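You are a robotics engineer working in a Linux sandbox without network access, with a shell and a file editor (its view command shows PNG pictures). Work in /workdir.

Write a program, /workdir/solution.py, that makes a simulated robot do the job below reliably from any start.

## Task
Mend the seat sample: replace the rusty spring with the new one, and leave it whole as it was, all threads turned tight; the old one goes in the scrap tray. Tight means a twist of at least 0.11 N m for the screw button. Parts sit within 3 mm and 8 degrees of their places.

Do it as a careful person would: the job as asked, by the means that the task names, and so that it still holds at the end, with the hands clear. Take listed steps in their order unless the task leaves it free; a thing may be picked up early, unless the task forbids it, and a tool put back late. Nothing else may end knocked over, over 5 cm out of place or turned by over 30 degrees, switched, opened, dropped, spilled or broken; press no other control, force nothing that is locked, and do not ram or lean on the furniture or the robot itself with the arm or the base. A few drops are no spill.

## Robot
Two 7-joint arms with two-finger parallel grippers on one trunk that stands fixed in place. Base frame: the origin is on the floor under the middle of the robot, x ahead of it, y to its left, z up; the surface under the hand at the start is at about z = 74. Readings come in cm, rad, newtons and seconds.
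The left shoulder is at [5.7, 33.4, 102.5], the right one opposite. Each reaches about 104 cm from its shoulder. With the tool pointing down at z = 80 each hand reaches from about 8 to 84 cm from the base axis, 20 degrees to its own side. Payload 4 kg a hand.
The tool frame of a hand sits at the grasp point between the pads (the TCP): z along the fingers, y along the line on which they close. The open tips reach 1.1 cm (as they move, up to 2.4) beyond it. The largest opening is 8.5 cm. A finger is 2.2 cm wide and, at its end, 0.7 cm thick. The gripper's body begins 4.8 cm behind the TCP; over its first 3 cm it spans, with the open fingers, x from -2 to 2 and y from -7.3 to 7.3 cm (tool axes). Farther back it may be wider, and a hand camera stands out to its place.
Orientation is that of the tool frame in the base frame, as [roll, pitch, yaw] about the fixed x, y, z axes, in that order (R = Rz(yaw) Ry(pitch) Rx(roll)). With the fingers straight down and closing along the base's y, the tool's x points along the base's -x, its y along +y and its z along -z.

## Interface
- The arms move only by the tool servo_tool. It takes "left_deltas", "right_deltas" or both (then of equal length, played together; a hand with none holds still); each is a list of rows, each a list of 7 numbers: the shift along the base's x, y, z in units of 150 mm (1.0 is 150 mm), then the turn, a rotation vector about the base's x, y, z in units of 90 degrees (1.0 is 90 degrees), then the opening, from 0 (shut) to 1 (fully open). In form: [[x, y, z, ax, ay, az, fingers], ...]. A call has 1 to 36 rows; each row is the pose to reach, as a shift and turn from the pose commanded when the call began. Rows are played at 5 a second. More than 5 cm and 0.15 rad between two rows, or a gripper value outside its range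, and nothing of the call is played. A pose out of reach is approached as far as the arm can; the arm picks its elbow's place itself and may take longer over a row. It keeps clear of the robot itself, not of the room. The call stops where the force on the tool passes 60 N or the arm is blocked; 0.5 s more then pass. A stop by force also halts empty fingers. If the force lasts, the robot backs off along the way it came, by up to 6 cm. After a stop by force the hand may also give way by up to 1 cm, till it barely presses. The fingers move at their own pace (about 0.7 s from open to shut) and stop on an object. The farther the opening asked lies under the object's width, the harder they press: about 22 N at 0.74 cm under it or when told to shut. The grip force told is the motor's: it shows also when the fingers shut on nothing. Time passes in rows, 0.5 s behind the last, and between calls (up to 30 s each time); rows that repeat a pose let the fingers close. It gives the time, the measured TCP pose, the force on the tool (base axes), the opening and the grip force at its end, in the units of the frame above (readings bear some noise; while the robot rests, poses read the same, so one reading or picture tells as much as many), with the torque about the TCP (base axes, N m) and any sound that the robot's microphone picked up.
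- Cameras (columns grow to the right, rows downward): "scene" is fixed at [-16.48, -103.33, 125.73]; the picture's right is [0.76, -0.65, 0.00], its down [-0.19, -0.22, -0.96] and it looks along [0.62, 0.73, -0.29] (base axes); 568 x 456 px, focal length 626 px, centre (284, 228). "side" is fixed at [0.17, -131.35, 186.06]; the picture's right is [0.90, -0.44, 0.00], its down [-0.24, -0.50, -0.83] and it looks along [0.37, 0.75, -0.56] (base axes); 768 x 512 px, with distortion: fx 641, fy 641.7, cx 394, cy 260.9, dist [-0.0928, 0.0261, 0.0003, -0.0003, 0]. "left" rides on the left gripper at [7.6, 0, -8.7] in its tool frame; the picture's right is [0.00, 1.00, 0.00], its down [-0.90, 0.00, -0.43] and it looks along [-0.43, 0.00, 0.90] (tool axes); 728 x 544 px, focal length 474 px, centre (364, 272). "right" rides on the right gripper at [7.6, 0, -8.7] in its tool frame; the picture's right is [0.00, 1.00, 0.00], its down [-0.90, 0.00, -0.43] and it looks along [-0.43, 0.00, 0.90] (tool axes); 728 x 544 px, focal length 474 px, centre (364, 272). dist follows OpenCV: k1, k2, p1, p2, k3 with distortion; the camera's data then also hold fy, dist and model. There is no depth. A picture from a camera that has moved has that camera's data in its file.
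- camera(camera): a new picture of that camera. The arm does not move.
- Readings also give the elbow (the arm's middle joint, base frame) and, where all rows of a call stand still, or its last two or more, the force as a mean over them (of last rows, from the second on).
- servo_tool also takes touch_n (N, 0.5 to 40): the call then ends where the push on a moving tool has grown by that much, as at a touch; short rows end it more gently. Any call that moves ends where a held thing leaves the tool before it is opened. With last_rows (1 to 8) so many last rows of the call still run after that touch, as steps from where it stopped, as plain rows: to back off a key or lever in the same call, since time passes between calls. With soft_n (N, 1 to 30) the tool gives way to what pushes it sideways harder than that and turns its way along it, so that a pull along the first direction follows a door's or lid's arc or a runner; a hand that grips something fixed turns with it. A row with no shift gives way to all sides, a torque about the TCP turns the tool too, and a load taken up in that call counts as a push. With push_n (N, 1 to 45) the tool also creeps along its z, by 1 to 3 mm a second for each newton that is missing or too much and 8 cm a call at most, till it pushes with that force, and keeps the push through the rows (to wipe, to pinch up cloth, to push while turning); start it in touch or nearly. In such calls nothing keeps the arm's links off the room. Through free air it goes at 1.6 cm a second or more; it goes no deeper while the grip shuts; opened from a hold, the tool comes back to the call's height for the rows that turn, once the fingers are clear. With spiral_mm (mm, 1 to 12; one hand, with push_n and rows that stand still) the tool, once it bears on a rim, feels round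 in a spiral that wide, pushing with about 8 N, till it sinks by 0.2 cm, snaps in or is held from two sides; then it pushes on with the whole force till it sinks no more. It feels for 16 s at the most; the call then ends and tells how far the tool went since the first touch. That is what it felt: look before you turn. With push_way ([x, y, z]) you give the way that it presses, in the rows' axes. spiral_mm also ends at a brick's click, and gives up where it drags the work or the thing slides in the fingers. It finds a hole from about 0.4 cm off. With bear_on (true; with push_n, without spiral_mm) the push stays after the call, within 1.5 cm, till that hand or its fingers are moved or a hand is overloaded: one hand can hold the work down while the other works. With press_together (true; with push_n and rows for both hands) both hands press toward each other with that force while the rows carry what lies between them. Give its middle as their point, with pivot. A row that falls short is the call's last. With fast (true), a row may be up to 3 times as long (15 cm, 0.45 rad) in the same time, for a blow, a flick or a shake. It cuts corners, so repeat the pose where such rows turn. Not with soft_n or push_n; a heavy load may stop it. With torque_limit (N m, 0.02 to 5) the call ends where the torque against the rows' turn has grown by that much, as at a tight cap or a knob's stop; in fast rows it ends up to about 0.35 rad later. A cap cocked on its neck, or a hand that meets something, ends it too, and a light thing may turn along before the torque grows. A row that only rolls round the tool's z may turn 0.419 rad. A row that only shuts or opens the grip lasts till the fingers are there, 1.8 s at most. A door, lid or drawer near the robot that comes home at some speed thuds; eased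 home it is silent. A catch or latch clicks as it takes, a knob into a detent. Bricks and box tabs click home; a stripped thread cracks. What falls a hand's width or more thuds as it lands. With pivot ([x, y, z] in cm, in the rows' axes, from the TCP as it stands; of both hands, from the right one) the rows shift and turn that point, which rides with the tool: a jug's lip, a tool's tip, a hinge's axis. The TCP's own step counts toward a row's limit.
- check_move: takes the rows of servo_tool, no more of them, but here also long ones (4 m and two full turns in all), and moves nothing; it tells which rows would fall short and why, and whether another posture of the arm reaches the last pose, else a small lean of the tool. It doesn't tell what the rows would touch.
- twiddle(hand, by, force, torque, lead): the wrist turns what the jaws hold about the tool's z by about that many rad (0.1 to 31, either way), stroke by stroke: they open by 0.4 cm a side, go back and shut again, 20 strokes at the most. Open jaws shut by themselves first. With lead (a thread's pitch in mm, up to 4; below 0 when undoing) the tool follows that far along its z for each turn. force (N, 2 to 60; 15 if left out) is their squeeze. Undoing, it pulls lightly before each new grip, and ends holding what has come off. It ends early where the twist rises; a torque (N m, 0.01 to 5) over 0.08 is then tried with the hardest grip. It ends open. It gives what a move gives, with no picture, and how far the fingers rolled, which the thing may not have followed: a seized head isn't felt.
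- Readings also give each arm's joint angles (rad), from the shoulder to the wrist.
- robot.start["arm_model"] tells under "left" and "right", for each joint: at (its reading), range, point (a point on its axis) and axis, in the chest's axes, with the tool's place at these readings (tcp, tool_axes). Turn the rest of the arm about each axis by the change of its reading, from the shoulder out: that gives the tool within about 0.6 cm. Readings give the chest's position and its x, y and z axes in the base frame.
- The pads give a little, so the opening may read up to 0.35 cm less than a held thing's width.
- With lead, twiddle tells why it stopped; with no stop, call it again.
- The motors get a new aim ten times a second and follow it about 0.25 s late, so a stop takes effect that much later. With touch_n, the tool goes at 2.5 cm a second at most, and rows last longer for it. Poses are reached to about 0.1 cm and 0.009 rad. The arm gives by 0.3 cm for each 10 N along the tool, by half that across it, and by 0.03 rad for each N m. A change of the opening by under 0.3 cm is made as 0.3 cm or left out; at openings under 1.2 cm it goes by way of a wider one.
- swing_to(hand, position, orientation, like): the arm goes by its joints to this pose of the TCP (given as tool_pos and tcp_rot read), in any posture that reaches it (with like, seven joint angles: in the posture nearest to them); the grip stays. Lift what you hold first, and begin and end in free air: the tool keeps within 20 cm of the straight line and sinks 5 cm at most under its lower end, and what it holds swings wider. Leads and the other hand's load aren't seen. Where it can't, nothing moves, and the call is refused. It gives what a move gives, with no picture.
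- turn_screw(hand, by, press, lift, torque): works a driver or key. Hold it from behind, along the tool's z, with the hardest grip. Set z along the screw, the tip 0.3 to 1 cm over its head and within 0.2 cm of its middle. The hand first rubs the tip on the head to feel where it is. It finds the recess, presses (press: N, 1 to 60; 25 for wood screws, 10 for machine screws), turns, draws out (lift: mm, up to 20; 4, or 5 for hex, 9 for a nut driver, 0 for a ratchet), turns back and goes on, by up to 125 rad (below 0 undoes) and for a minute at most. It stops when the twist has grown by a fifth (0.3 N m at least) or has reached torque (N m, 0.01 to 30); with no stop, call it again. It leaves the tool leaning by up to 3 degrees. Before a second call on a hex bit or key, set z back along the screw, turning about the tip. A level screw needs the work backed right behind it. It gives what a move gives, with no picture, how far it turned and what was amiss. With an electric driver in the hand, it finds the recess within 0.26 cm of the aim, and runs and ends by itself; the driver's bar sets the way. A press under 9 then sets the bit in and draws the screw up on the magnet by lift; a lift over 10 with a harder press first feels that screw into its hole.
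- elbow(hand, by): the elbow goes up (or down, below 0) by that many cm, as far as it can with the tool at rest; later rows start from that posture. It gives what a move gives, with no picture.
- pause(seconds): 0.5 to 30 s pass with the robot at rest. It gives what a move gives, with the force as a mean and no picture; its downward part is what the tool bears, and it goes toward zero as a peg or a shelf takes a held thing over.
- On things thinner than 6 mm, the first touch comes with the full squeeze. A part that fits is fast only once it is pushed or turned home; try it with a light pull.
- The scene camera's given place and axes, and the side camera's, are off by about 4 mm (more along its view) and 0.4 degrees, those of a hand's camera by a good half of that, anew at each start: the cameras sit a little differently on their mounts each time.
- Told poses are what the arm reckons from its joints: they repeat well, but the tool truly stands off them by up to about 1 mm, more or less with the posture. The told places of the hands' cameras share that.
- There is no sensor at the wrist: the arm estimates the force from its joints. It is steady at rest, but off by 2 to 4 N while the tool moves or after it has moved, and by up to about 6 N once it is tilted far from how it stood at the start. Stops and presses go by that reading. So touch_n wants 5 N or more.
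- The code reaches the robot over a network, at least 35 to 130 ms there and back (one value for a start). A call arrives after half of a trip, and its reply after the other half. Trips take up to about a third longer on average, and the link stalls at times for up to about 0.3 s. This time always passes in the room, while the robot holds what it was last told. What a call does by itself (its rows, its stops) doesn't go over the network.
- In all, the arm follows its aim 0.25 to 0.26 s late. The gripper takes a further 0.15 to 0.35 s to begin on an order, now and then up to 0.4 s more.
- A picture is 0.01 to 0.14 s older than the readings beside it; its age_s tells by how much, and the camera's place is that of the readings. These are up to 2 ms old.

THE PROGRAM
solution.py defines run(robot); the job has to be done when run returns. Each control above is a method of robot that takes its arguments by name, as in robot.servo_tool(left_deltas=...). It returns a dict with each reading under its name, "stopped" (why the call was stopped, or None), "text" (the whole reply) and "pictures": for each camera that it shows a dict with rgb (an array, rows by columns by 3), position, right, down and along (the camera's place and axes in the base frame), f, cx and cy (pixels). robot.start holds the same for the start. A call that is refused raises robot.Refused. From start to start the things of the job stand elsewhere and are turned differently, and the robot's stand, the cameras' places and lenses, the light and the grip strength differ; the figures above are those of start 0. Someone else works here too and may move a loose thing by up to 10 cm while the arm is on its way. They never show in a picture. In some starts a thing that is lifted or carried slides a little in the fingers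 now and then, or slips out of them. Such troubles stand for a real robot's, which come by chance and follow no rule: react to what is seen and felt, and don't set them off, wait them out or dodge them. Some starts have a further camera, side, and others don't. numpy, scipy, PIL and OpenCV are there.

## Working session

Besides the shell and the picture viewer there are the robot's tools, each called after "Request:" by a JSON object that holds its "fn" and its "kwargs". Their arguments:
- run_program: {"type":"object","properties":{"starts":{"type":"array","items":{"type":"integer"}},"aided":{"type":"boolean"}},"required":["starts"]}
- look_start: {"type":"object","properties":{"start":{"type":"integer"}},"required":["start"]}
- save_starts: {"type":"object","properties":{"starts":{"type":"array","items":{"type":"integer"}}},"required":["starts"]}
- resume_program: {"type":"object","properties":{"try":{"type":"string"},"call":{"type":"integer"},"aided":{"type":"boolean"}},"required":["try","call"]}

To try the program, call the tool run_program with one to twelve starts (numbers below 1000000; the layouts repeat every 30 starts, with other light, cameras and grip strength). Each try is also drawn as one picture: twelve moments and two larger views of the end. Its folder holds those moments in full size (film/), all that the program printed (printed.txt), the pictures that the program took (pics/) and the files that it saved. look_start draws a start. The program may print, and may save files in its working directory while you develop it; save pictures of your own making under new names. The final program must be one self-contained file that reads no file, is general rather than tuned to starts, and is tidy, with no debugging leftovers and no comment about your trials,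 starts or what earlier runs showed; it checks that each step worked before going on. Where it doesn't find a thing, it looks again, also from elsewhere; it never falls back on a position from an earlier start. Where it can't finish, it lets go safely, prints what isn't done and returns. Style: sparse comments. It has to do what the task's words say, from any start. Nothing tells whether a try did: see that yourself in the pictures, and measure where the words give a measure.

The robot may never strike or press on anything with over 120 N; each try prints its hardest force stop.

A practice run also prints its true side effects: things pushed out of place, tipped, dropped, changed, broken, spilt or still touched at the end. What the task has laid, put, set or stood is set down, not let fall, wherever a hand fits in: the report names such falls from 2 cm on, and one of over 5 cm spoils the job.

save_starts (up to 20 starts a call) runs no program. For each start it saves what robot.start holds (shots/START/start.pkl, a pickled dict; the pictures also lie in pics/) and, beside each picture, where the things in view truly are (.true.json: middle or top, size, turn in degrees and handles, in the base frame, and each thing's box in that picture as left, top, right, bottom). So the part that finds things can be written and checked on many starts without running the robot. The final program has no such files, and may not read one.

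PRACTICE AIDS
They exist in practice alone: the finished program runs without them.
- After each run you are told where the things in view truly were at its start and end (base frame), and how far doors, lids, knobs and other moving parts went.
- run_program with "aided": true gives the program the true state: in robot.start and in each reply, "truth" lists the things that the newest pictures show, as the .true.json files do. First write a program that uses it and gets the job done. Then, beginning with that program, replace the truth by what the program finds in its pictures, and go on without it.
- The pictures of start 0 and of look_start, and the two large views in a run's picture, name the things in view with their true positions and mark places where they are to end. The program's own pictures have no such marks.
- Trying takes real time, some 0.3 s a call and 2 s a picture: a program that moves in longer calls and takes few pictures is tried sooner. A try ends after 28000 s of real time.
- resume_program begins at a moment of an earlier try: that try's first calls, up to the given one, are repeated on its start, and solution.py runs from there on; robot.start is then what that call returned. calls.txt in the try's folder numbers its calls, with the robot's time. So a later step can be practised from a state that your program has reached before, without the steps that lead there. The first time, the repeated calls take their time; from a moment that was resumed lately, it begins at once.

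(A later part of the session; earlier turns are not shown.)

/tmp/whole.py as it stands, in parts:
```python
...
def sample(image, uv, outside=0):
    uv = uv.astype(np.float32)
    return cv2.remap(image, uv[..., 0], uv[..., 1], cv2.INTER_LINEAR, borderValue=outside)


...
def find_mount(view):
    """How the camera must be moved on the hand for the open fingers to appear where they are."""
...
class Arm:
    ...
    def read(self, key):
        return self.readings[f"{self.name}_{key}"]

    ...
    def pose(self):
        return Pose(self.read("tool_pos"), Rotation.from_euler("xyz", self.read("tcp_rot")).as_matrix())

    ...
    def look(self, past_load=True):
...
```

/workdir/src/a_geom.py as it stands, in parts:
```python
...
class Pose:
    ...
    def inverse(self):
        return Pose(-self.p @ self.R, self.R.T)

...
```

```bash
cd /workdir; cat src/f_job.py
```

```text
CRUISE, PEEK, TRIES = 25.5, 10.0, 5
# Places to look from: arm, shift from the sample along the base's x and y, height over the table, heading.
LOOKOUTS = [(0, -4, 14, 33, 1.57), (0, -15, -4, 36, 1.57), (0, -16, 20, 36, 2.6), (0, -3, 22, 31, -1.57),
            (1, -16, -24, 36, -2.6), (1, -6, -18, 32, -1.57)]


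def wiggle(pose, drop, radius, sway, count):
    """Poses that sink while circling and swaying, to find a way past an edge."""
    poses = []
    for k, t in enumerate(ramp(count)):
        size = min(1.0, 6 * (1 - t))
        poses.append(pose * upright((size * radius * np.cos(k * 1.05), size * radius * np.sin(k * 1.05), -drop * t),
                                    size * sway * np.sin(k * 0.45)))
    return poses


class Job:
    def __init__(self, robot):
        readings = dict(robot.start)
        self.arms = self.left, self.right = Arm(robot, "left", readings), Arm(robot, "right", readings)
        self.table = Table()
        self.pads = [Pad("felt pad", "grey", 12.2, 1.2), Pad("firm foam pad", "blue", 13.4, 1.8),
                     Pad("soft foam pad", "pink", 15.2, 1.6), Pad("cover pad", "yellow", 16.8, 1.8, 0.56)]
        self.buttons = [Button("right button", -1), Button("left button", 1)]
        self.rusty, self.spring = Spring("rusty spring", "rust"), Spring("new spring", "grey")
        self.tray = Part("scrap tray", "red", TRAY)
        self.parts = self.pads + self.buttons + [self.rusty, self.spring, self.tray]
        self.fitted = self.pads + self.buttons + [self.rusty]
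        self.sample, self.slot, self.stack = None, None, None

    def steps(self):
        steps = [("look the job over", self.survey, ())]
        steps += [(f"take off the {part.name}", self.remove_button, (part,)) for part in self.buttons]
        steps += [(f"take off the {part.name}", self.remove_pad, (part,)) for part in self.pads[::-1]]
        steps += [("scrap the rusty spring", self.scrap_rusty, ()), ("fit the new spring", self.fit_spring, ())]
        steps += [(f"put back the {part.name}", self.fit_pad, (part,)) for part in self.pads]
        steps += [(f"screw on the {part.name}", self.fit_button, (part,)) for part in self.buttons[::-1]]
        return steps

    def work(self):
        steps = self.steps()
        while steps and self.persist(*steps[0]):
            steps.pop(0)
        self.withdraw()
        if steps:
            print("Not done:", "; ".join(title for title, _, _ in steps))

    def persist(self, title, step, arguments):
        for _ in range(TRIES):
            try:
                self.free_hands()
                step(*arguments)
                return True
            except (Setback, self.left.robot.Refused) as trouble:
                print(f"Trying to {title}: {trouble}")
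        return False

    # Getting about

    def height(self, over_table):
        return self.table.top + over_table

    def travel(self, arm, goal):
        for other in self.arms:
            if other is not arm:
                self.rest(other)
        arm.travel(goal, self.height(CRUISE))

    def rest(self, arm):
        place = arm.shoulder + (30, -arm.side, 8)
        if np.linalg.norm(arm.pose.p - place) > 3:
            heading = np.clip(arm.heading, -2.6, 2.6)
            arm.travel(pointing_down(place, heading), self.height(CRUISE))

    def free_hands(self):
        for arm in self.arms:
            if arm.load:
                self.set_down(arm, self.free_spot(arm, arm.load, arm.pose.p))

    def withdraw(self):
        for step in (self.free_hands, lambda: self.rest(self.left), lambda: self.rest(self.right)):
            try:
                step()
            except (Setback, self.left.robot.Refused) as trouble:
                print(f"Withdrawing: {trouble}")

    # Looking

    def calibrate(self, arm):
        arm.fingers(FULLY_OPEN)
        arm.mind_elbow(inward=0.3)
        for shift in (-3 * UP, (-5, 0, 6), (0, 4 * arm.side, 0)):
            arm.mount = Pose()
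            arm.mount = find_mount(arm.look())
            if arm.mount:
                return arm.look()
            arm.reach(arm.pose + shift)
        raise Setback(f"the {arm.name} camera does not show the fingers clearly")

    def lookouts(self, centre):
        for k, x, y, z, heading in LOOKOUTS:
            arm = self.arms[k]
            self.travel(arm, pointing_down(arm.drawn_in(np.r_[centre[:2] + (x, y), self.height(z)]), heading))
            view = arm.look()
            self.table.carve(view)
            yield view

    def taken(self, part, pose):
        """Whether a look-alike that is accounted for stands at this pose."""
        others = [p.pose.p for p in self.parts if p is not part and p.pose and type(p) is type(part) is Button]
        if part is self.spring:
            others = [self.sample((x, 0, 0)) for x in SLOTS if x != self.slot]
        return any(np.linalg.norm((pose.p - p)[:2]) < 2 for p in others)

    def recognise(self, views, part, levels=(0.0,), sink=0.05):
        """Finds the part where it was thought to be or else anywhere at these levels over the table."""
        def starts():
            if part.pose:
                yield part.pose
            for level in levels:
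                yield from likely_places(views, part, self.height(level))

        for start in starts():
            if isinstance(part, Pad) and np.cos(start.heading - (part.pose.heading if part.pose else np.pi / 2)) < 0:
                start = start * upright((0, 0, 0), np.pi)
            found = part.fit_resting(views, start, sink)
            if found.match > (0.45 if part is self.tray else 0.65) and found.seen > 0.3 \
                    and not self.taken(part, found.pose):
                part.pose = found.pose
                return True
        return False

    def search(self, part, levels=(0.0,), sink=0.05):
        centre = self.sample.p if self.sample else np.array([60.0, 10.0])
        if not any(self.recognise([view], part, levels, sink) for view in self.lookouts(centre)):
            raise Setback(f"the {part.name} is nowhere to be seen")

    def top_pad(self):
        return ([None] + [pad for pad in self.pads if pad in self.fitted])[-1]

    def place_sample(self, pose):
        self.sample = upright(np.r_[pose.p[:2], self.table.top], pose.heading)
        for part in self.fitted:
            if isinstance(part, Pad):
                part.pose = self.sample + part.level * UP
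            elif isinstance(part, Button):
                part.pose = self.sample * Pose((part.end * ROD_AT, 0, COVER_TOP))
            elif self.slot is not None:
                part.pose = self.sample * Pose((self.slot, 0, SLAT_TOP))

    def inspect(self):
        """Looks along the sample from above and finds it anew, by its rods if they are bare."""
        pad = self.top_pad()
        for _ in range(3):
            before = self.sample
            self.travel(self.left, before * pointing_down((6.5, 0, 31.5), 0.0))
            view = self.left.look()
            if pad:
                if not self.recognise([view], pad, (pad.level,)):
                    self.search(pad, (pad.level,))
                outline = pad.pose
            else:
                blocks = fit([view], before, block_model, (1, 1, 0.05, HELD, HELD, 0.05, HELD), (30, 15, 8, 4, 3))
                if blocks.match < 0.4:
                    raise Setback("the edge blocks are not where they were")
                outline = blocks.pose
            self.place_sample(outline)
            if np.linalg.norm(self.sample.p - before.p) < 1.5:
                break
        if not any(button in self.fitted for button in self.buttons):
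            near, far = (find_rod(view, self.sample((x, 0, 0))) for x in (ROD_AT, -ROD_AT))
            if near is not None:
                far = self.sample((-ROD_AT, 0, 0)) if far is None else far
                self.place_sample(upright(near, np.arctan2(*(near - far)[1::-1])) * Pose((-ROD_AT, 0, 0)))
        if pad:
            pad.pose = outline
        return view

    def survey(self):
        views = [self.calibrate(arm) for arm in self.arms]
        cover = self.pads[-1]
        if not self.recognise(views, cover, (cover.level,), sink=0.5):
            self.search(cover, (cover.level,), sink=0.5)
        self.table.top = cover.pose.p[2] - cover.level
        self.place_sample(cover.pose)
        views.append(self.inspect())
        for view in views:
            self.table.carve(view)
        for part in (self.spring, self.tray):
            if not any(self.recognise([view], part) for view in views):
                self.search(part)
        for points in (self.sample(BOARD), self.spring.pose(self.spring.solid), self.tray.pose(TRAY)):
            self.table.forget(points)
        self.feel_table()

    def feel_table(self):
        """Touches a bare spot with the shut fingers to learn the table's height."""
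        arm = self.left
        spot = self.free_spot(arm, self.buttons[1], self.sample.p)
        arm.fingers(0.0)
        self.travel(arm, spot * pointing_down((0, 0, finger_reach(0) + 2.5), 0.0))
        arm.go(arm.pose + -4 * UP, step=0.15, touch_n=6)
        felt = arm.pose.p[2] - finger_reach(0)
        arm.reach(arm.pose + 6 * UP)
        arm.fingers(FULLY_OPEN)
        if abs(felt - self.table.top) > 1.2:
            raise Setback("the table was not felt where it was seen")
        for part in self.parts:
            part.pose = part.pose and part.pose + (felt - self.table.top) * UP
        self.table.top = felt
        self.place_sample(self.sample)

    # Planning

    def room(self, without, reserved=()):
        fixed = [BOARD, SLAT] + BLOCKS + [ROD + (x, 0, 0) for x in (ROD_AT, -ROD_AT)]
        fixed += [self.spring.solid + (x, 0, SLAT_TOP) for x in SLOTS if x != self.slot]
        loose = [part.pose(part.solid) for part in self.parts if part.pose and part is not without]
        return self.table.room([self.sample(solid) for solid in fixed] + loose + list(reserved))

    def free_spot(self, arm, part, near, reserved=()):
        """A place on the table, close to near, with room for the part and for the hand."""
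        room = self.room(part, reserved)
        places = CELLS[::2, ::2][room.to_clutter[::2, ::2] > 2]
        places = np.c_[places, np.full(len(places), self.table.top)]
        if isinstance(part, Pad):
            headings = self.sample.heading - np.radians(np.arange(-15, 106, 15))
            rim = box(np.linspace(-14.8, 14.8, 15), (-2.75, 2.75), (0,))
        else:
            headings, rim = np.radians(np.arange(-150, 181, 30)), lathe([(0, part.solid[:, 0].max())], 12)
        best, best_score = None, -np.inf
        for heading in headings:
            laid = upright((0, 0, 0), heading)
            tool = laid * pointing_down(part.grip, 0.0)
            gap = room.on_table(places[:, None] + laid(rim))
            hand = room.around(places[:, None] + tool(hand_points(part.wide)))
            score = (np.minimum(gap, 4.5) + 1.5 * np.minimum(hand, 2.5) - 0.3 * abs(heading - arm.heading)
                     - 0.05 * np.linalg.norm((places - near)[:, :2], axis=1))
            score[(gap < 0.7) | (hand < 0.7) | ~arm.reaches(places + tool.p + 1.5 * PEEK * UP, heading)] = -np.inf
            if len(score) and score.max() > best_score:
                best, best_score = laid + places[np.argmax(score)], score.max()
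        if best is None:
            raise Setback(f"there is no room to put the {part.name} down")
        return best

    def best_grip(self, arm, part, pose):
        """The grip on the part at this pose that leaves the hand the most room."""
        room, points = self.room(part), hand_points(part.wide)
        scores = {}
        for grip in part.grips():
            tool = pose * grip
            if arm.reaches(tool.p, tool.heading):
                heading = arm.bearing(tool.p) + wrap(tool.heading - arm.bearing(tool.p))
                scores[grip] = min(room.around(tool(points)), 2.5) - 0.2 * abs(heading - arm.heading)
        if not scores:
            raise Setback(f"the {part.name} is out of reach")
        return max(scores, key=scores.get)

    def arm_for(self, button):
        return max(self.arms, key=lambda arm: arm.slack(self.sample((button.end * ROD_AT, 0, CRUISE))))

    # Handling

    def locate(self, arm, part):
        """Looks at the part from close above, wherever it is now. Returns the grip to take it with."""
        for _ in range(4):
            if part.pose:
                before = part.pose
                grip = self.best_grip(arm, part, before)
                self.travel(arm, before * grip + (PEEK + 2.5 * isinstance(part, Pad)) * UP)
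                if self.recognise([arm.look()], part, {0.0, before.p[2] - self.table.top}):
                    if np.linalg.norm(part.pose.p - before.p) < 1.5:
                        return grip
                    continue
            self.search(part)
        raise Setback(f"the {part.name} does not stay put")

    def pick(self, arm, part, grip):
        arm.fingers(part.wide)
        self.travel(arm, part.pose * grip + (part.height + 1.0) * UP)
        arm.reach(part.pose * grip, step=0.5, touch_n=GUARD)
        found = part.fit_resting([arm.look()], part.pose)
        if found.match < 0.4 or np.linalg.norm((found.pose * grip).p - arm.pose.p) > 0.7:
            raise Setback(f"the {part.name} is not between the fingers")
        part.pose = found.pose
        arm.go(part.pose * grip)
        arm.take(part, grip)
        rise = ROD_TOP + 1 - part.level if part in self.fitted and isinstance(part, Pad) else 2.0
        arm.reach(arm.pose + rise * UP, step=0.5, touch_n=GUARD)
        if part in self.fitted:
            self.fitted.remove(part)

    def fetch(self, arm, part):
        self.pick(arm, part, self.locate(arm, part))

    def set_down(self, arm, goal, hover=2.0):
        part = arm.load
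        self.travel(arm, arm.tool_for(goal + hover * UP))
        arm.check_hold()
        arm.reach(arm.tool_for(goal + 0.4 * UP), step=0.5, touch_n=GUARD)
        arm.go(arm.tool_for(goal + -0.1 * UP), step=0.15, touch_n=6)
        self.release(arm, goal)
        arm.rise(arm.pose.p[2] + PEEK)
        if not self.recognise([arm.look()], part, ()) or np.linalg.norm(part.pose.p - goal.p) > 1.5:
            raise Setback(f"the {part.name} is not where it was put")

    def release(self, arm, pose):
        part = arm.load
        arm.let_go(part.wide)
        part.pose = pose
        arm.reach(arm.pose + (part.height + 1.0) * UP)

    # Buttons

    def beside_rod(self, button):
        return self.sample * pointing_down((button.end * ROD_AT, 4.0, CRUISE), -np.pi / 2)

    def sight_rod(self, view, button):
        """Where the button's rod stands, as this camera sees it."""
        cover = self.pads[-1]
        found = cover.fit_resting([view], cover.pose)
        if found.match < 0.6:
            raise Setback("the sample is not where it was")
        return upright(np.r_[found.pose.p[:2], self.table.top], found.pose.heading)((button.end * ROD_AT, 0, 0))

    def regrip(self, arm, button, rod, turns_left, way):
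        """Lets go of the button, rolls back for a full stroke the given way and takes it again."""
        arm.let_go(button.wide)
        arm.twist(arm.bearing(rod) - way * WRIST_RANGE - arm.heading)
        foot = rod + (COVER_TOP + PITCH * np.clip(turns_left, 0, THREAD_TURNS)) * UP
        arm.go(pointing_down(foot + button.grip, arm.heading))
        arm.take(button, pointing_down(button.grip, 0.0))

    def unscrew(self, arm, button):
        self.travel(arm, self.beside_rod(button))
        rod = self.sight_rod(arm.look(), button)
        grip = pointing_down(rod + COVER_TOP * UP + button.grip, arm.bearing(rod) - WRIST_RANGE)
        arm.fingers(button.wide)
        self.travel(arm, grip + 2.5 * UP)
        arm.reach(grip, step=0.5, touch_n=GUARD)
        turns, stroke = 0.0, WRIST_RANGE / np.pi
        for _ in range(12):
            self.regrip(arm, button, rod, turns, 1)
            arm.twist(2 * WRIST_RANGE, PITCH * np.clip(THREAD_TURNS - turns, 0, stroke))
            turns += stroke
            if not arm.tug():
                arm.reach(arm.pose + 2 * UP, step=0.5, touch_n=GUARD)
                self.fitted.remove(button)
                return
        arm.let_go(button.wide)
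        raise Setback(f"the {button.name} does not come off")

    def remove_button(self, button):
        arm = self.arm_for(button)
        self.stack = self.stack or self.free_spot(self.left, self.pads[-1], self.sample.p)
        if button in self.fitted:
            self.unscrew(arm, button)
        else:
            self.fetch(arm, button)
        stack = self.stack(box((-15, 15), (-4, 4), (0, 7)))
        self.set_down(arm, self.free_spot(arm, button, button.pose.p, [stack]))

    def start_thread(self, arm, button):
        """Sets the button on its rod and turns it till the thread holds. Returns the rod and the turns made."""
        for attempt in range(4):
            self.travel(arm, self.beside_rod(button))
            view = arm.check_hold()
            if arm.hold.tilt > 0.04 or abs(arm.hold.p[0]) > 0.2:
                raise Setback(f"the {button.name} has shifted in the fingers")
            rough = self.sight_rod(view, button)
            rod = find_rod(view, rough)
            rod = rough if rod is None else rod
            seat = upright(rod + (COVER_TOP + PITCH * THREAD_TURNS) * UP, arm.heading)
            arm.reach(arm.tool_for(seat + 1.2 * UP))
            arm.reach(arm.tool_for(seat + 0.4 * UP))
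            arm.follow([arm.tool_for(pose) for pose in wiggle(seat + 0.3 * UP, 0.45, 0.05 + 0.05 * attempt, 0, 12)])
            if attempt:
                arm.twist(arm.bearing(rod) + WRIST_RANGE - arm.heading)
            angle = arm.bearing(rod) - WRIST_RANGE - arm.heading
            arm.twist(angle, PITCH * angle / (2 * np.pi))
            arm.shift(0.12 * UP)
            if arm.tug():
                return rod, -angle / (2 * np.pi)
        raise Setback(f"the {button.name} does not take the thread")

    def fit_button(self, button):
        arm = self.arm_for(button)
        self.fetch(arm, button)
        rod, turns = self.start_thread(arm, button)
        self.fitted.append(button)
        for _ in range(12):
            self.regrip(arm, button, rod, THREAD_TURNS - turns, -1)
            before, sink = arm.heading, PITCH * np.clip(THREAD_TURNS - turns, 0, WRIST_RANGE / np.pi)
            ran_on = arm.twist(-2 * WRIST_RANGE, -sink, torque_limit=0.4)
            turns += (before - arm.heading) / (2 * np.pi)
            if turns > THREAD_TURNS + (0.8 if ran_on else -0.5):
                break
        arm.let_go(button.wide)
        arm.twist(arm.bearing(rod) + arm.side * 1.5 - arm.heading)
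        arm.go(pointing_down(rod + COVER_TOP * UP + button.grip, arm.heading))
        tight = any(arm.call("twiddle", hand=arm.name, by=6.0, force=25, torque=0.45, lead=1.0)["stopped"]
                    for _ in range(3))
        arm.opening = arm.width
        arm.fingers(button.wide + 0.5)
        arm.rise(self.height(CRUISE))
        self.place_sample(self.sample)
        if not tight:
            raise Setback(f"the {button.name} does not come tight")

    # Pads

    def remove_pad(self, pad):
        if pad in self.fitted:
            self.inspect()
            self.pick(self.left, pad, pad.grips()[0])
        else:
            self.fetch(self.left, pad)
        self.set_down(self.left, self.stack + (COVER_TOP - pad.level - pad.height) * UP)

    def thread_pad(self, pad):
        """Brings the held pad's holes over the rods and works it down past their shoulders."""
        arm = self.left
        self.travel(arm, arm.tool_for(self.sample + (ROD_TOP + 2.0) * UP))
        arm.check_hold()
        for attempt in range(4):
            arm.reach(arm.tool_for(self.sample + (ROD_TOP + 0.8) * UP))
            arm.reach(arm.tool_for(self.sample + (ROD_TOP + 0.3) * UP))
            arm.go(arm.tool_for(self.sample + (ROD_SHOULDER + 0.35) * UP), step=0.3, touch_n=GUARD)
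            size = min(attempt + 1, 2.5)
            poses = wiggle(self.sample + (ROD_SHOULDER + 0.3) * UP, 1.25, 0.06 * size, 0.003 * size, 36)
            arm.follow([arm.tool_for(pose) for pose in poses], touch_n=GUARD)
            arm.check_hold()
            holes = (arm.pose * arm.hold)(box((ROD_AT, -ROD_AT), (0,), (0,)))
            if holes[:, 2].max() < self.height(ROD_SHOULDER - 0.4):
                return
        arm.reach(arm.tool_for(self.sample + (ROD_TOP + 2.0) * UP), step=0.5)
        raise Setback(f"the {pad.name} does not go onto the rods")

    def fit_pad(self, pad):
        arm, seat = self.left, self.sample + pad.level * UP
        self.fetch(arm, pad)
        self.thread_pad(pad)
        arm.go(arm.tool_for(seat + 0.3 * UP), step=0.4, touch_n=GUARD)
        arm.go(arm.tool_for(seat + -0.1 * UP), step=0.15, touch_n=6)
        self.release(arm, seat)
        self.fitted.append(pad)
        found = pad.fit_resting([self.inspect()], pad.pose, sink=0.5, pitch=0.05)
        if abs(found.pose.p[2] - seat.p[2]) > 0.5 or found.pose.tilt > 0.025:
            raise Setback(f"the {pad.name} has not gone all the way down")

    # Springs

    def find_rusty(self):
        view = self.inspect()
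        tops = [self.sample(box((x - 1, x, x + 1), (-1, 0, 1), (SLAT_TOP + self.rusty.height,))) for x in SLOTS]
        rust = sample(view.mask("rust"), view.project(np.array(tops))).mean(1)
        if rust.max() < 0.4:
            raise Setback("none of the springs looks rusty")
        self.slot = SLOTS[np.argmax(rust)]
        self.place_sample(self.sample)

    def scrap_rusty(self):
        arm = self.left
        if self.slot is None:
            self.find_rusty()
        self.fetch(arm, self.rusty)
        for _ in range(3):
            before = self.tray.pose
            grip = self.best_grip(arm, self.rusty, before + 2.5 * UP)
            peek = before * grip * Pose((-4, 0, -PEEK - 3))
            self.travel(arm, Pose(arm.drawn_in(peek.p), peek.R))
            if not self.recognise([arm.look()], self.tray):
                self.search(self.tray)
            if np.linalg.norm(self.tray.pose.p - before.p) < 2:
                break
        self.set_down(arm, upright(self.tray.pose((0, 0, TRAY_FLOOR)), (before * grip).heading), hover=3.5)

    def fit_spring(self):
        arm, spring = self.left, self.spring
        self.fetch(arm, spring)
        seat = self.sample * Pose((self.slot, 0, SLAT_TOP))
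        seat = upright(seat.p, (seat * self.best_grip(arm, spring, seat)).heading)
        self.travel(arm, arm.tool_for(seat + (spring.height + 1) * UP))
        arm.check_hold()
        for radius in (0.05, 0.15, 0.25, 0.35):
            arm.reach(arm.tool_for(seat + (PEG_TOP - SLAT_TOP + 0.5) * UP), step=0.5, touch_n=GUARD)
            arm.follow([arm.tool_for(pose) for pose in wiggle(seat + 1.1 * UP, 0.5, radius, 0, 14)], touch_n=GUARD)
            arm.go(arm.tool_for(seat + -0.1 * UP), step=0.15, touch_n=6)
            arm.check_hold()
            if (arm.pose * arm.hold).p[2] < seat.p[2] + 0.4:
                break
        else:
            raise Setback("the new spring does not go onto its peg")
        self.release(arm, seat)
        found = spring.fit_resting([self.inspect()], seat)
        if found.match < 0.5 or np.linalg.norm(found.pose.p - self.sample((self.slot, 0, SLAT_TOP))) > 0.3:
            raise Setback("the new spring is not on its peg")
        self.fitted.append(spring)


def run(robot):
    Job(robot).work()
```

```bash
cd /workdir; cat dev/wrap.py dev/build.py dev/off.py; cat /tmp/t.py; ls runs; ls runs/012_start4 | head; head -20 runs/012_start4/calls.txt
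```

```text
# ---- development wrapper
import builtins as _b, pickle as _pk, time as _t, os as _os, traceback as _tb
np.set_printoptions(precision=2,suppress=True,linewidth=250)
_T0=_t.time(); _N=[0]; _TRUTH={}; _PIC=[None]
def _log(*a):
    with open('log.txt','a') as f: _b.print(*a,file=f)
def print(*a):
    _b.print(*a); _log('PRINT',*a)
_call=Arm.call
def _c(self,control,**kw):
    try: r=_call(self,control,**kw)
    except Exception as e:
        _N[0]+=0; _log('REFUSED',control,e); raise
    _N[0]+=1; h=self.name; L=self.readings
    rows=kw.get(h+'_deltas'); opt={k:v for k,v in kw.items() if not k.endswith('deltas') and k not in('hand','camera')}
    if control=='camera':
        _PIC[0]=_N[0]; _log(f"#{_N[0]} pic {h}")
        _pk.dump(dict(cam={k:v for k,v in r['pictures'][h].items() if k!='rgb'},tool=(self.pose.p,self.pose.R),width=self.width,mount=self.mount and (self.mount.p,self.mount.R),wood=self.wood,hand=h,truth=r.get('truth'),hold=self.load and (self.load.name,self.hold.p,self.hold.R)),open(f'v{_N[0]}.pkl','wb'))
    else:
        d=f"n={len(rows)} d={np.array(rows[-1][:3])*15} a={np.array(rows[-1][3:6])*np.pi/2} o={rows[-1][6]*8.5:.1f}" if rows else control
        _log(f"#{_N[0]}[{L['time']:.0f}|{_t.time()-_T0:.0f}] {h[0]} {d} {opt or ''} -> {self.pose.p} h={self.heading:.2f} q7={self.read('joint angles')[6]:.2f} el={self.read('elbow')[1]:.0f} F={self.read('force')} Tz={self.read('torque')[2]} w={self.width} gf={self.read('gripper_force')}",'STOP' if r.get('stopped') else '')
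        extra=[l for l in r['text'].split('\n') if l and not l.startswith(('time','left_','right_','chest','hardest','stops so far','left joints allow','right joints allow'))]
        if extra: _log('     ~',' | '.join(extra)[:260])
    if control=='camera':
        for t in r.get('truth') or []:
            k=t['name']; v=(tuple(t['centre']),t['yaw'],t['tilt']); S=_TRUTH.setdefault(k,set())
            if v not in S and k not in('frame block',) and 'card' not in k:
                if _N[0]>6 or 'spring' in k or 'cover' in k: _log('     T',k,*v,t['foot_top_z'][0])
                S.add(v)
    return r
Arm.call=_c
def _trace(cls,name,show):
    f=getattr(cls,name) if cls else globals()[name]
    def g(*a,**k):
        r=f(*a,**k); _log('    ',name,show(r,*a,**k)); return r
    setattr(cls,name,g) if cls else globals().__setitem__(name,g)
def _ps(P): return f"{P.p} h={np.degrees(P.heading):.2f} tilt={np.degrees(P.tilt):.2f}" if P else 'None'
for _cls in(Part,Round): _trace(_cls,'fit_resting',lambda r,s,v,st,*a,**k:f"{s.name} {_ps(r.pose)} moved={r.pose.p-st.p} m={r.match:.2f} s={r.seen:.2f}")
for _cls in(Pad,Round): _trace(_cls,'fit_held',lambda r,s,v,st,*a,**k:f"{s.name} hold={(v.tool.inverse()*r.pose).p} rot={np.degrees(turn_vector((v.tool.inverse()*r.pose).R@np.diag([1,-1,-1])))} world={_ps(r.pose)} m={r.match:.2f} s={r.seen:.2f}")
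_trace(None,'find_rod',lambda r,v,g:f"{r} moved={None if r is None else r-g}")
_trace(None,'find_mount',lambda r,v:r and f"{r.p} {turn_vector(r.R)*1000}")
_trace(Job,'free_spot',lambda r,s,a,p,*x:f"{p.name} {_ps(r)} rel={r.p-s.sample.p}")
_trace(Job,'inspect',lambda r,s:_ps(s.sample))
_trace(Job,'feel_table',lambda r,s:s.table.top)
_trace(Arm,'tug',lambda r,s:r)
def _save(job,path):
    robot=job.left.robot
    for a in job.arms: a.robot=None
    pics=job.left.readings.pop('pictures',None)
    def enc(o):
        if isinstance(o,Pose): return ('Pose',o.p,o.R)
        if isinstance(o,Part): return ('Part',o.name)
        if isinstance(o,list): return ('list',[enc(x) for x in o])
        return ('raw',o)
    skip=('arms','left','right','table','pads','buttons','parts','rusty','spring','tray')
    st=dict(job={k:enc(v) for k,v in job.__dict__.items() if k not in skip},table=job.table.__dict__,n=_N[0],arm_model=job.left.readings['arm_model'],
        parts={p.name:{k:enc(v) for k,v in p.__dict__.items() if k not in('solid','grip','wide','tight','colour','height','level')} for p in job.parts},
        arms=[{k:enc(getattr(a,k)) for k in('opening','mount','wood','load','hold')} for a in job.arms])
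    _pk.dump(st,open(path,'wb'))
    for a in job.arms: a.robot=robot
def _load(robot,path):
    st=_pk.load(open(path,'rb')); robot.start.setdefault('arm_model',st['arm_model']); job=Job(robot)
    def dec(e):
        if e[0]=='Pose': return Pose(e[1],e[2])
        if e[0]=='Part': return [p for p in job.parts if p.name==e[1]][0]
        if e[0]=='list': return [dec(x) for x in e[1]]
        return e[1]
    for k,v in st['job'].items(): setattr(job,k,dec(v))
    job.table.__dict__.update(st['table']); _N[0]=st['n']
    for p in job.parts:
        for k,v in st['parts'][p.name].items(): setattr(p,k,dec(v))
    for a,d in zip(job.arms,st['arms']):
        for k,v in d.items(): setattr(a,k,dec(v))
    return job
_persist=Job.persist
def _p(self,title,step,arguments):
    k=[s[0] for s in _steps(self)].index(title)
    _log(f'==== step {k} {title} at call {_N[0]}'); _save(self,f'state{k}.pkl')
    return _persist(self,title,step,arguments)
Job.persist=_p
_steps=Job.steps
Job.steps=lambda self:_steps(self)[FIRST:LAST]
def run(robot):
    job=_load(robot,f'/workdir/runs/{STATE}/state{FIRST}.pkl') if STATE else Job(robot)
    try: EXPERIMENT(job) if EXPERIMENT else job.work()
    except Exception:
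        _log(_tb.format_exc()); _b.print(_tb.format_exc()[-600:])
    _log('END',_N[0],job.left.readings['time'],_t.time()-_T0)
"""build.py final | dev [last] | resume RUN first [last] ; env EXP=file adds an experiment"""
import sys,glob,os
src=''.join(open(f).read() for f in sorted(glob.glob('/workdir/src/[a-y]_*.py')))
a=sys.argv[1:]
if a[0]!='final':
    state,first,last=(None,0,int(a[1]) if len(a)>1 else None) if a[0]=='dev' else (a[1],int(a[2]),int(a[3]) if len(a)>3 else None)
    src+=f'\nSTATE,FIRST,LAST,EXPERIMENT={state!r},{first},{last},None\n'+open('/workdir/dev/wrap.py').read()
    if os.environ.get('EXP'): src+=open(os.environ['EXP']).read()
    if state: os.system(f"grep '==== step {first} ' /workdir/runs/{state}/log.txt")
compile(src,'solution.py','exec'); open('/workdir/solution.py','w').write(src); print(len(src.split('\n')),'lines')
import pickle,json,glob,sys,os
src=''.join(open(f).read() for f in sorted(glob.glob('/workdir/src/[a-y]_*.py')))
open('/tmp/whole.py','w').write(src)
exec(compile(src,'/tmp/whole.py','exec'))
np.set_printoptions(precision=3,suppress=True,linewidth=200)
def toolof(r,h): return Pose(r[h+'_tool_pos'],Rotation.from_euler('xyz',r[h+'_tcp_rot']).as_matrix())
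def startview(s,h,mount=Pose()):
    st=pickle.load(open(f'/workdir/shots/{s}/start.pkl','rb')); p=st['pictures'][h]
    return View(p,toolof(st,h),st[h+'_gripper_width'],mount,table_colour(p['rgb']))
def starttruth(s):
    T=[]
    for c in('left','right','scene','side'):
        f=f'/workdir/shots/{s}/pics/000_{c}.true.json'
        if os.path.exists(f):
            for t in json.load(open(f))['things']:
                if not any(u['name']==t['name'] and u['centre']==t['centre'] for u in T): T.append(t)
    return T
def oldview(path,s,mount=Pose(),h='left'):
    p=pickle.load(open('/workdir/runs/'+path+'.pkl','rb')); st=pickle.load(open(f'/workdir/shots/{s}/start.pkl','rb'))
    v=View(p,toolof(p['read'],h),p['read'][h+'_gripper_width'],mount,table_colour(st['pictures'][h]['rgb'])); v.truth=p['truth']; v.read=p['read']
    return v
def canvas(v,s=1,gamma=1): return cv2.resize((255*(v.rgb[...,::-1]/255)**gamma).astype(np.uint8),None,fx=s,fy=s,interpolation=cv2.INTER_CUBIC)
def dots(im,uv,s=1,c=(0,0,255),r=1):
    for u in uv:
        if abs(u).max()<3000: cv2.circle(im,tuple(np.round(((u+.5)*s-.5)*16).astype(int)),int(r*16),c,-1,cv2.LINE_AA,4)
def overlay(v,pose,model,s=1,im=None,c=(0,0,255),gamma=1,nar=0):
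    im=canvas(v,s,gamma) if im is None else im
    pose=pose*Pose(R=np.diag([1,1-nar,1]))
    for e in model(v,pose): dots(im,v.project(pose(e.points)),s,c)
    return im
def grid(ims,cols,out='/tmp/m.png',scale=1):
    h=max(i.shape[0] for i in ims);w=max(i.shape[1] for i in ims)
    M=np.zeros((-(-len(ims)//cols)*h,cols*w,3),np.uint8)
    for k,i in enumerate(ims): M[k//cols*h:k//cols*h+i.shape[0],k%cols*w:k%cols*w+i.shape[1]]=i
    cv2.imwrite(out,cv2.resize(M,None,fx=scale,fy=scale,interpolation=cv2.INTER_AREA))
def around(im,v,X,r,s):
    u=((v.project(np.array(X,float))+.5)*s).astype(int)+600; im=cv2.copyMakeBorder(im,600,600,600,600,0)
    u=np.clip(u,r,[im.shape[1]-r,im.shape[0]-r])
    return im[u[1]-r:u[1]+r,u[0]-r:u[0]+r]
PAL={'wood':(120,180,220),'yellow':(0,255,255),'pink':(200,120,255),'blue':(255,100,0),'green':(0,200,0),'grey':(200,200,200),'rust':(0,80,200),'red':(0,0,255)}
def classes(v):
    im=np.zeros(v.rgb.shape,np.uint8)
    for k,c in PAL.items(): im[v.mask(k)>0]=c
    im[v.open==0]//=3
    return im
_M={}
def mount_of(s,h='left'):
    if (s,h) not in _M: _M[s,h]=find_mount(startview(s,h))
    return _M[s,h]
exec(open('/workdir/dev/off.py').read())
import time
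class Rb: pass
ims=[]
for s in range(30):
    st=pickle.load(open(f'shots/{s}/start.pkl','rb')); r=Rb(); r.start=st; job=Job(r); t0=time.time()
    views=[startview(s,h,mount_of(s,h)) for h in('left','right')]
    T=starttruth(s); c=[t for t in T if t['name']=='cover pad'][0]['centre']; n=[t['centre'] for t in T if t['name']=='spring' and t['centre'][2]<78]
    cover=job.pads[-1]; ok=job.recognise(views,cover,(cover.level,),sink=.5)
    if not ok: print(s,'no cover'); continue
    top=cover.pose.p[2]-cover.level; job.table.top=top; job.place_sample(cover.pose)
    for v in views: job.table.carve(v)
    a=any(job.recognise([v],job.spring) for v in views); b=any(job.recognise([v],job.tray) for v in views)
    job.table.forget(job.sample(BOARD))
    for p in(job.spring,job.tray):
        if p.pose: job.table.forget(p.pose(p.solid))
    st['left_tcp_rot']=[np.pi,0,np.pi/2]; job.left.readings.update({'left_tcp_rot':[np.pi,0,np.pi/2],'left_joint angles':[0,0,0,0,0,0,-1.9]})
    try:
        S=job.free_spot(job.left,cover,job.sample.p); res=[S(box((-15,15),(-4,4),(0,7)))]; B=[]
        for bt in job.buttons:
            P=job.free_spot(job.arm_for(bt),bt,bt.pose.p,res); B.append(P); bt.pose=P
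    except Setback as e: print(s,e); continue
    print(s,(job.sample.p[:2]-c[:2]).round(1),round(top,1),a and (job.spring.pose.p[:2]-n[0][:2]).round(1),b and (job.tray.pose.p-job.sample.p)[:2].round(1),'stack',(S.p-job.sample.p)[:2].round(),round(np.degrees(S.heading)),[(P.p-job.sample.p)[:2].round() for P in B],round(time.time()-t0,1))
    room=job.room(None,res); im=np.dstack([np.clip(job.table.heights*8,0,255)]*3).astype(np.uint8); im[room.to_clutter>0]=(60,120,60); im[(room.to_taller[0]<0)&(job.table.heights==0)]=(0,0,255)
    ims.append(im[20:150,50:270][::-1,::-1])
grid(ims,6,scale=1.2)
002_start1
004_start0
005_start0
006_start0
006_start1
007_start0
008_start0
009_start0
010_start0
011_start0
012_start4
calls.txt
film
film.png
g0.pkl
g0.png
g1.pkl
g1.png
log.txt
pics
printed.txt
1 1.2 s servo_tool
2 6.8 s servo_tool
3 8.0 s servo_tool
4 9.7 s servo_tool
5 11.2 s servo_tool
6 11.3 s camera
7 12.7 s servo_tool
8 12.8 s camera
9 14.2 s servo_tool
10 14.3 s camera
11 15.7 s servo_tool
12 15.8 s camera
13 17.2 s servo_tool
14 17.3 s camera
15 18.7 s servo_tool
16 18.8 s camera
17 20.2 s servo_tool
18 20.3 s camera
19 21.7 s servo_tool
20 21.8 s camera
```

```bash
cd /workdir; python3 - <<'E'
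import re
p='src/f_job.py'; s=open(p).read()
s=s.replace('''            arm.mount = Pose()
            arm.mount = find_mount(arm.look())
            if arm.mount:
                return arm.look()
''','''            correction = find_mount(arm.look())
            if correction:
                arm.mount = correction * arm.mount
                return arm.look()
''')
s=s.replace('''        if part is self.spring:
            others = [self.sample((x, 0, 0)) for x in SLOTS if x != self.slot]
        return any(''','''        if part is self.spring:
            others = [self.sample((x, 0, 0)) for x in SLOTS if x != self.slot]
            if (np.abs(self.sample.inverse()(pose.p)) < (19, 6, 1)).all():
                return True
        return any(''')
s=s.replace("score = (np.minimum(gap, 4.5) + 1.5 * np.minimum(hand, 2.5) - 0.3 * abs(heading - arm.heading)","score = (2 * np.sqrt(np.clip(gap, 0, 5)) + 1.5 * np.minimum(hand, 2.5) - 0.2 * abs(heading - arm.heading)")
s=s.replace("- 0.05 * np.linalg.norm((places - near)[:, :2], axis=1))","- 0.04 * np.linalg.norm((places - near)[:, :2], axis=1))")
open(p,'w').write(s)
E
python3 dev/build.py dev 2
```

```text
1311 lines
```

Request:
{"fn": "run_program", "kwargs": {"starts": [0,4,6,20], "aided": true}}

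```text
start 0: the program ran to its end; ended at 204 s after 106 calls; force stops 0; side effects: none; picture: runs/013_start0/film.png
truly, at the start (base frame, cm): frame block middle [60.5, 21.3, 77.9], turned -90.0 degrees; frame block middle [60.5, -4.3, 77.9], turned -90.0 degrees; seat slat middle [60.5, 8.5, 80.1], turned -90.0 degrees; spring middle [60.5, 16.6, 83.2], turned -90.0 degrees; spring middle [58.0, 32.7, 77.0], turned 35.0 degrees; spring middle [60.5, 5.8, 83.2], turned -90.0 degrees; spring middle [60.5, 0.4, 83.2], turned -90.0 degrees; edge foam block middle [60.5, 21.3, 83.2], turned -90.0 degrees; edge foam block middle [60.5, -4.3, 83.2], turned -90.0 degrees; felt pad middle [60.5, 8.5, 86.8], turned -90.0 degrees; firm foam pad middle [60.5, 8.5, 88.3], turned -90.0 degrees; soft foam pad middle [60.5, 8.5, 90.0], turned -90.0 degrees; cover pad middle [60.5, 8.5, 91.7], turned -90.0 degrees; screw button middle [60.5, 21.3, 93.4], turned -90.0 degrees; screw button middle [60.5, -4.3, 93.4], turned -90.0 degrees; rusty spring middle [60.5, 11.2, 83.2], turned -90.0 degrees
truly, at the end (base frame, cm): frame block middle [60.5, 21.3, 77.9], turned -90.0 degrees; frame block middle [60.5, -4.3, 77.9], turned -90.0 degrees; seat slat middle [60.5, 8.5, 80.1], turned -90.0 degrees; spring middle [60.5, 16.6, 83.2], turned -90.0 degrees; spring middle [58.0, 32.7, 77.0], turned 35.0 degrees; spring middle [60.5, 5.8, 83.2], turned -90.0 degrees; spring middle [60.5, 0.4, 83.2], turned -90.0 degrees; edge foam block middle [60.5, 21.3, 83.2], turned -90.0 degrees; edge foam block middle [60.5, -4.3, 83.2], turned -90.0 degrees; felt pad middle [60.5, 8.5, 86.8], turned -90.0 degrees; firm foam pad middle [60.5, 8.5, 88.3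], turned -90.0 degrees; soft foam pad middle [60.5, 8.5, 90.0], turned -90.0 degrees; cover pad middle [60.5, 8.5, 91.7], turned -90.0 degrees; screw button middle [60.5, 21.3, 93.4], turned -90.0 degrees; screw button middle [61.9, -16.9, 74.9], turned -42.0 degrees; rusty spring middle [60.5, 11.2, 83.2], turned -90.0 degrees

start 4: the program ran to its end; ended at 202 s after 101 calls; force stops 0; side effects: none; picture: runs/013_start4/film.png
truly, at the start (base frame, cm): frame block middle [60.5, 21.3, 77.9], turned -90.0 degrees; frame block middle [60.5, -4.3, 77.9], turned -90.0 degrees; seat slat middle [60.5, 8.5, 80.1], turned -90.0 degrees; spring middle [60.5, 16.6, 83.2], turned -90.0 degrees; spring middle [53.8, 34.9, 77.0], turned -165.0 degrees; spring middle [60.5, 5.8, 83.2], turned -90.0 degrees; spring middle [60.5, 0.4, 83.2], turned -90.0 degrees; edge foam block middle [60.5, 21.3, 83.2], turned -90.0 degrees; edge foam block middle [60.5, -4.3, 83.2], turned -90.0 degrees; felt pad middle [60.5, 8.5, 86.8], turned -90.0 degrees; firm foam pad middle [60.5, 8.5, 88.3], turned -90.0 degrees; soft foam pad middle [60.5, 8.5, 90.0], turned -90.0 degrees; cover pad middle [60.5, 8.5, 91.7], turned -90.0 degrees; screw button middle [60.5, 21.3, 93.4], turned -90.0 degrees; screw button middle [60.5, -4.3, 93.4], turned -90.0 degrees; rusty spring middle [60.5, 11.2, 83.2], turned -90.0 degrees
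truly, at the end (base frame, cm): frame block middle [60.5, 21.3, 77.9], turned -90.0 degrees; frame block middle [60.5, -4.3, 77.9], turned -90.0 degrees; seat slat middle [60.5, 8.5, 80.1], turned -90.0 degrees; spring middle [60.5, 16.6, 83.2], turned -90.0 degrees; spring middle [53.8, 34.9, 77.0], turned -165.0 degrees; spring middle [60.5, 5.8, 83.2], turned -90.0 degrees; spring middle [60.5, 0.4, 83.2], turned -90.0 degrees; edge foam block middle [60.5, 21.3, 83.2], turned -90.0 degrees; edge foam block middle [60.5, -4.3, 83.2], turned -90.0 degrees; felt pad middle [60.5, 8.5, 86.8], turned -90.0 degrees; firm foam pad middle [60.5, 8.5, 88.3], turned -90.0 degrees; soft foam pad middle [60.5, 8.5, 90.0], turned -90.0 degrees; cover pad middle [60.5, 8.5, 91.7], turned -90.0 degrees; screw button middle [60.5, 21.3, 93.4], turned -90.0 degrees; screw button middle [61.0, -16.9, 74.9], turned -43.0 degrees; rusty spring middle [60.5, 11.2, 83.2], turned -90.0 degrees

start 6: the program ran to its end; ended at 111 s after 62 calls; force stops 0; side effects: none; picture: runs/013_start6/film.png
truly, at the start (base frame, cm): frame block middle [65.5, 31.3, 77.9], turned -90.0 degrees; frame block middle [65.5, 5.7, 77.9], turned -90.0 degrees; seat slat middle [65.5, 18.5, 80.1], turned -90.0 degrees; spring middle [65.5, 26.6, 83.2], turned -90.0 degrees; spring middle [76.0, 30.4, 77.0], turned 16.0 degrees; spring middle [65.5, 15.8, 83.2], turned -90.0 degrees; spring middle [65.5, 10.4, 83.2], turned -90.0 degrees; edge foam block middle [65.5, 31.3, 83.2], turned -90.0 degrees; edge foam block middle [65.5, 5.7, 83.2], turned -90.0 degrees; felt pad middle [65.5, 18.5, 86.8], turned -90.0 degrees; firm foam pad middle [65.5, 18.5, 88.3],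 turned -90.0 degrees; soft foam pad middle [65.5, 18.5, 90.0], turned -90.0 degrees; cover pad middle [65.5, 18.5, 91.7], turned -90.0 degrees; screw button middle [65.5, 31.3, 93.4], turned -90.0 degrees; screw button middle [65.5, 5.7, 93.4], turned -90.0 degrees; rusty spring middle [65.5, 21.2, 83.2], turned -90.0 degrees
truly, at the end (base frame, cm): frame block middle [65.5, 31.3, 77.9], turned -90.0 degrees; frame block middle [65.5, 5.7, 77.9], turned -90.0 degrees; seat slat middle [65.5, 18.5, 80.1], turned -90.0 degrees; spring middle [65.5, 26.6, 83.2], turned -90.0 degrees; spring middle [76.0, 30.4, 77.0], turned 16.0 degrees; spring middle [65.5, 15.8, 83.2], turned -90.0 degrees; spring middle [65.5, 10.4, 83.2], turned -90.0 degrees; edge foam block middle [65.5, 31.3, 83.2], turned -90.0 degrees; edge foam block middle [65.5, 5.7, 83.2], turned -90.0 degrees; felt pad middle [65.5, 18.5, 86.8], turned -90.0 degrees; firm foam pad middle [65.5, 18.5, 88.3], turned -90.0 degrees; soft foam pad middle [65.5, 18.4, 90.0], turned -90.0 degrees; cover pad middle [65.6, 18.4, 91.7], turned -90.0 degrees; screw button middle [65.5, 31.3, 93.4], turned -90.0 degrees; screw button middle [65.5, 5.7, 93.4], turned -95.0 degrees; rusty spring middle [65.5, 21.2, 83.2], turned -90.0 degrees
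Trying to take off the right button: the sample is not where it was
Trying to take off the right button: the left hand met something on its way
Trying to take off the right button: the left hand met something on its way
Trying to take off the right button: the left hand met something on its way
Trying to take off the right button: the right button is not in the hand
Not done: take off the right button

start 20: the program ran to its end; ended at 230 s after 112 calls; force stops 0; side effects: none; picture: runs/013_start20/film.png
truly, at the start (base frame, cm): frame block middle [60.5, 21.3, 77.9], turned -90.0 degrees; frame block middle [60.5, -4.3, 77.9], turned -90.0 degrees; seat slat middle [60.5, 8.5, 80.1], turned -90.0 degrees; spring middle [60.5, 16.6, 83.2], turned -90.0 degrees; spring middle [47.7, 19.4, 77.0], turned -122.0 degrees; spring middle [60.5, 5.8, 83.2], turned -90.0 degrees; spring middle [60.5, 0.4, 83.2], turned -90.0 degrees; edge foam block middle [60.5, 21.3, 83.2], turned -90.0 degrees; edge foam block middle [60.5, -4.3, 83.2], turned -90.0 degrees; felt pad middle [60.5, 8.5, 86.8], turned -90.0 degrees; firm foam pad middle [60.5, 8.5, 88.3], turned -90.0 degrees; soft foam pad middle [60.5, 8.5, 90.0], turned -90.0 degrees; cover pad middle [60.5, 8.5, 91.7], turned -90.0 degrees; screw button middle [60.5, 21.3, 93.4], turned -90.0 degrees; screw button middle [60.5, -4.3, 93.4], turned -90.0 degrees; rusty spring middle [60.5, 11.2, 83.2], turned -90.0 degrees
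truly, at the end (base frame, cm): frame block middle [60.5, 21.3, 77.9], turned -90.0 degrees; frame block middle [60.5, -4.3, 77.9], turned -90.0 degrees; seat slat middle [60.5, 8.5, 80.1], turned -90.0 degrees; spring middle [60.5, 16.6, 83.2], turned -90.0 degrees; spring middle [47.7, 19.4, 77.0], turned -122.0 degrees; spring middle [60.5, 5.8, 83.2], turned -90.0 degrees; spring middle [60.5, 0.4, 83.2], turned -90.0 degrees; edge foam block middle [60.5, 21.3, 83.2], turned -90.0 degrees; edge foam block middle [60.5, -4.3, 83.2], turned -90.0 degrees; felt pad middle [60.5, 8.5, 86.8], turned -90.0 degrees; firm foam pad middle [60.5, 8.5, 88.3], turned -90.0 degrees; soft foam pad middle [60.5, 8.5, 90.0], turned -90.0 degrees; cover pad middle [60.5, 8.5, 91.7], turned -90.0 degrees; screw button middle [60.5, 21.3, 93.4], turned -90.0 degrees; screw button middle [60.8, -17.0, 74.9], turned -82.0 degrees; rusty spring middle [60.5, 11.2, 83.2], turned -90.0 degrees
```

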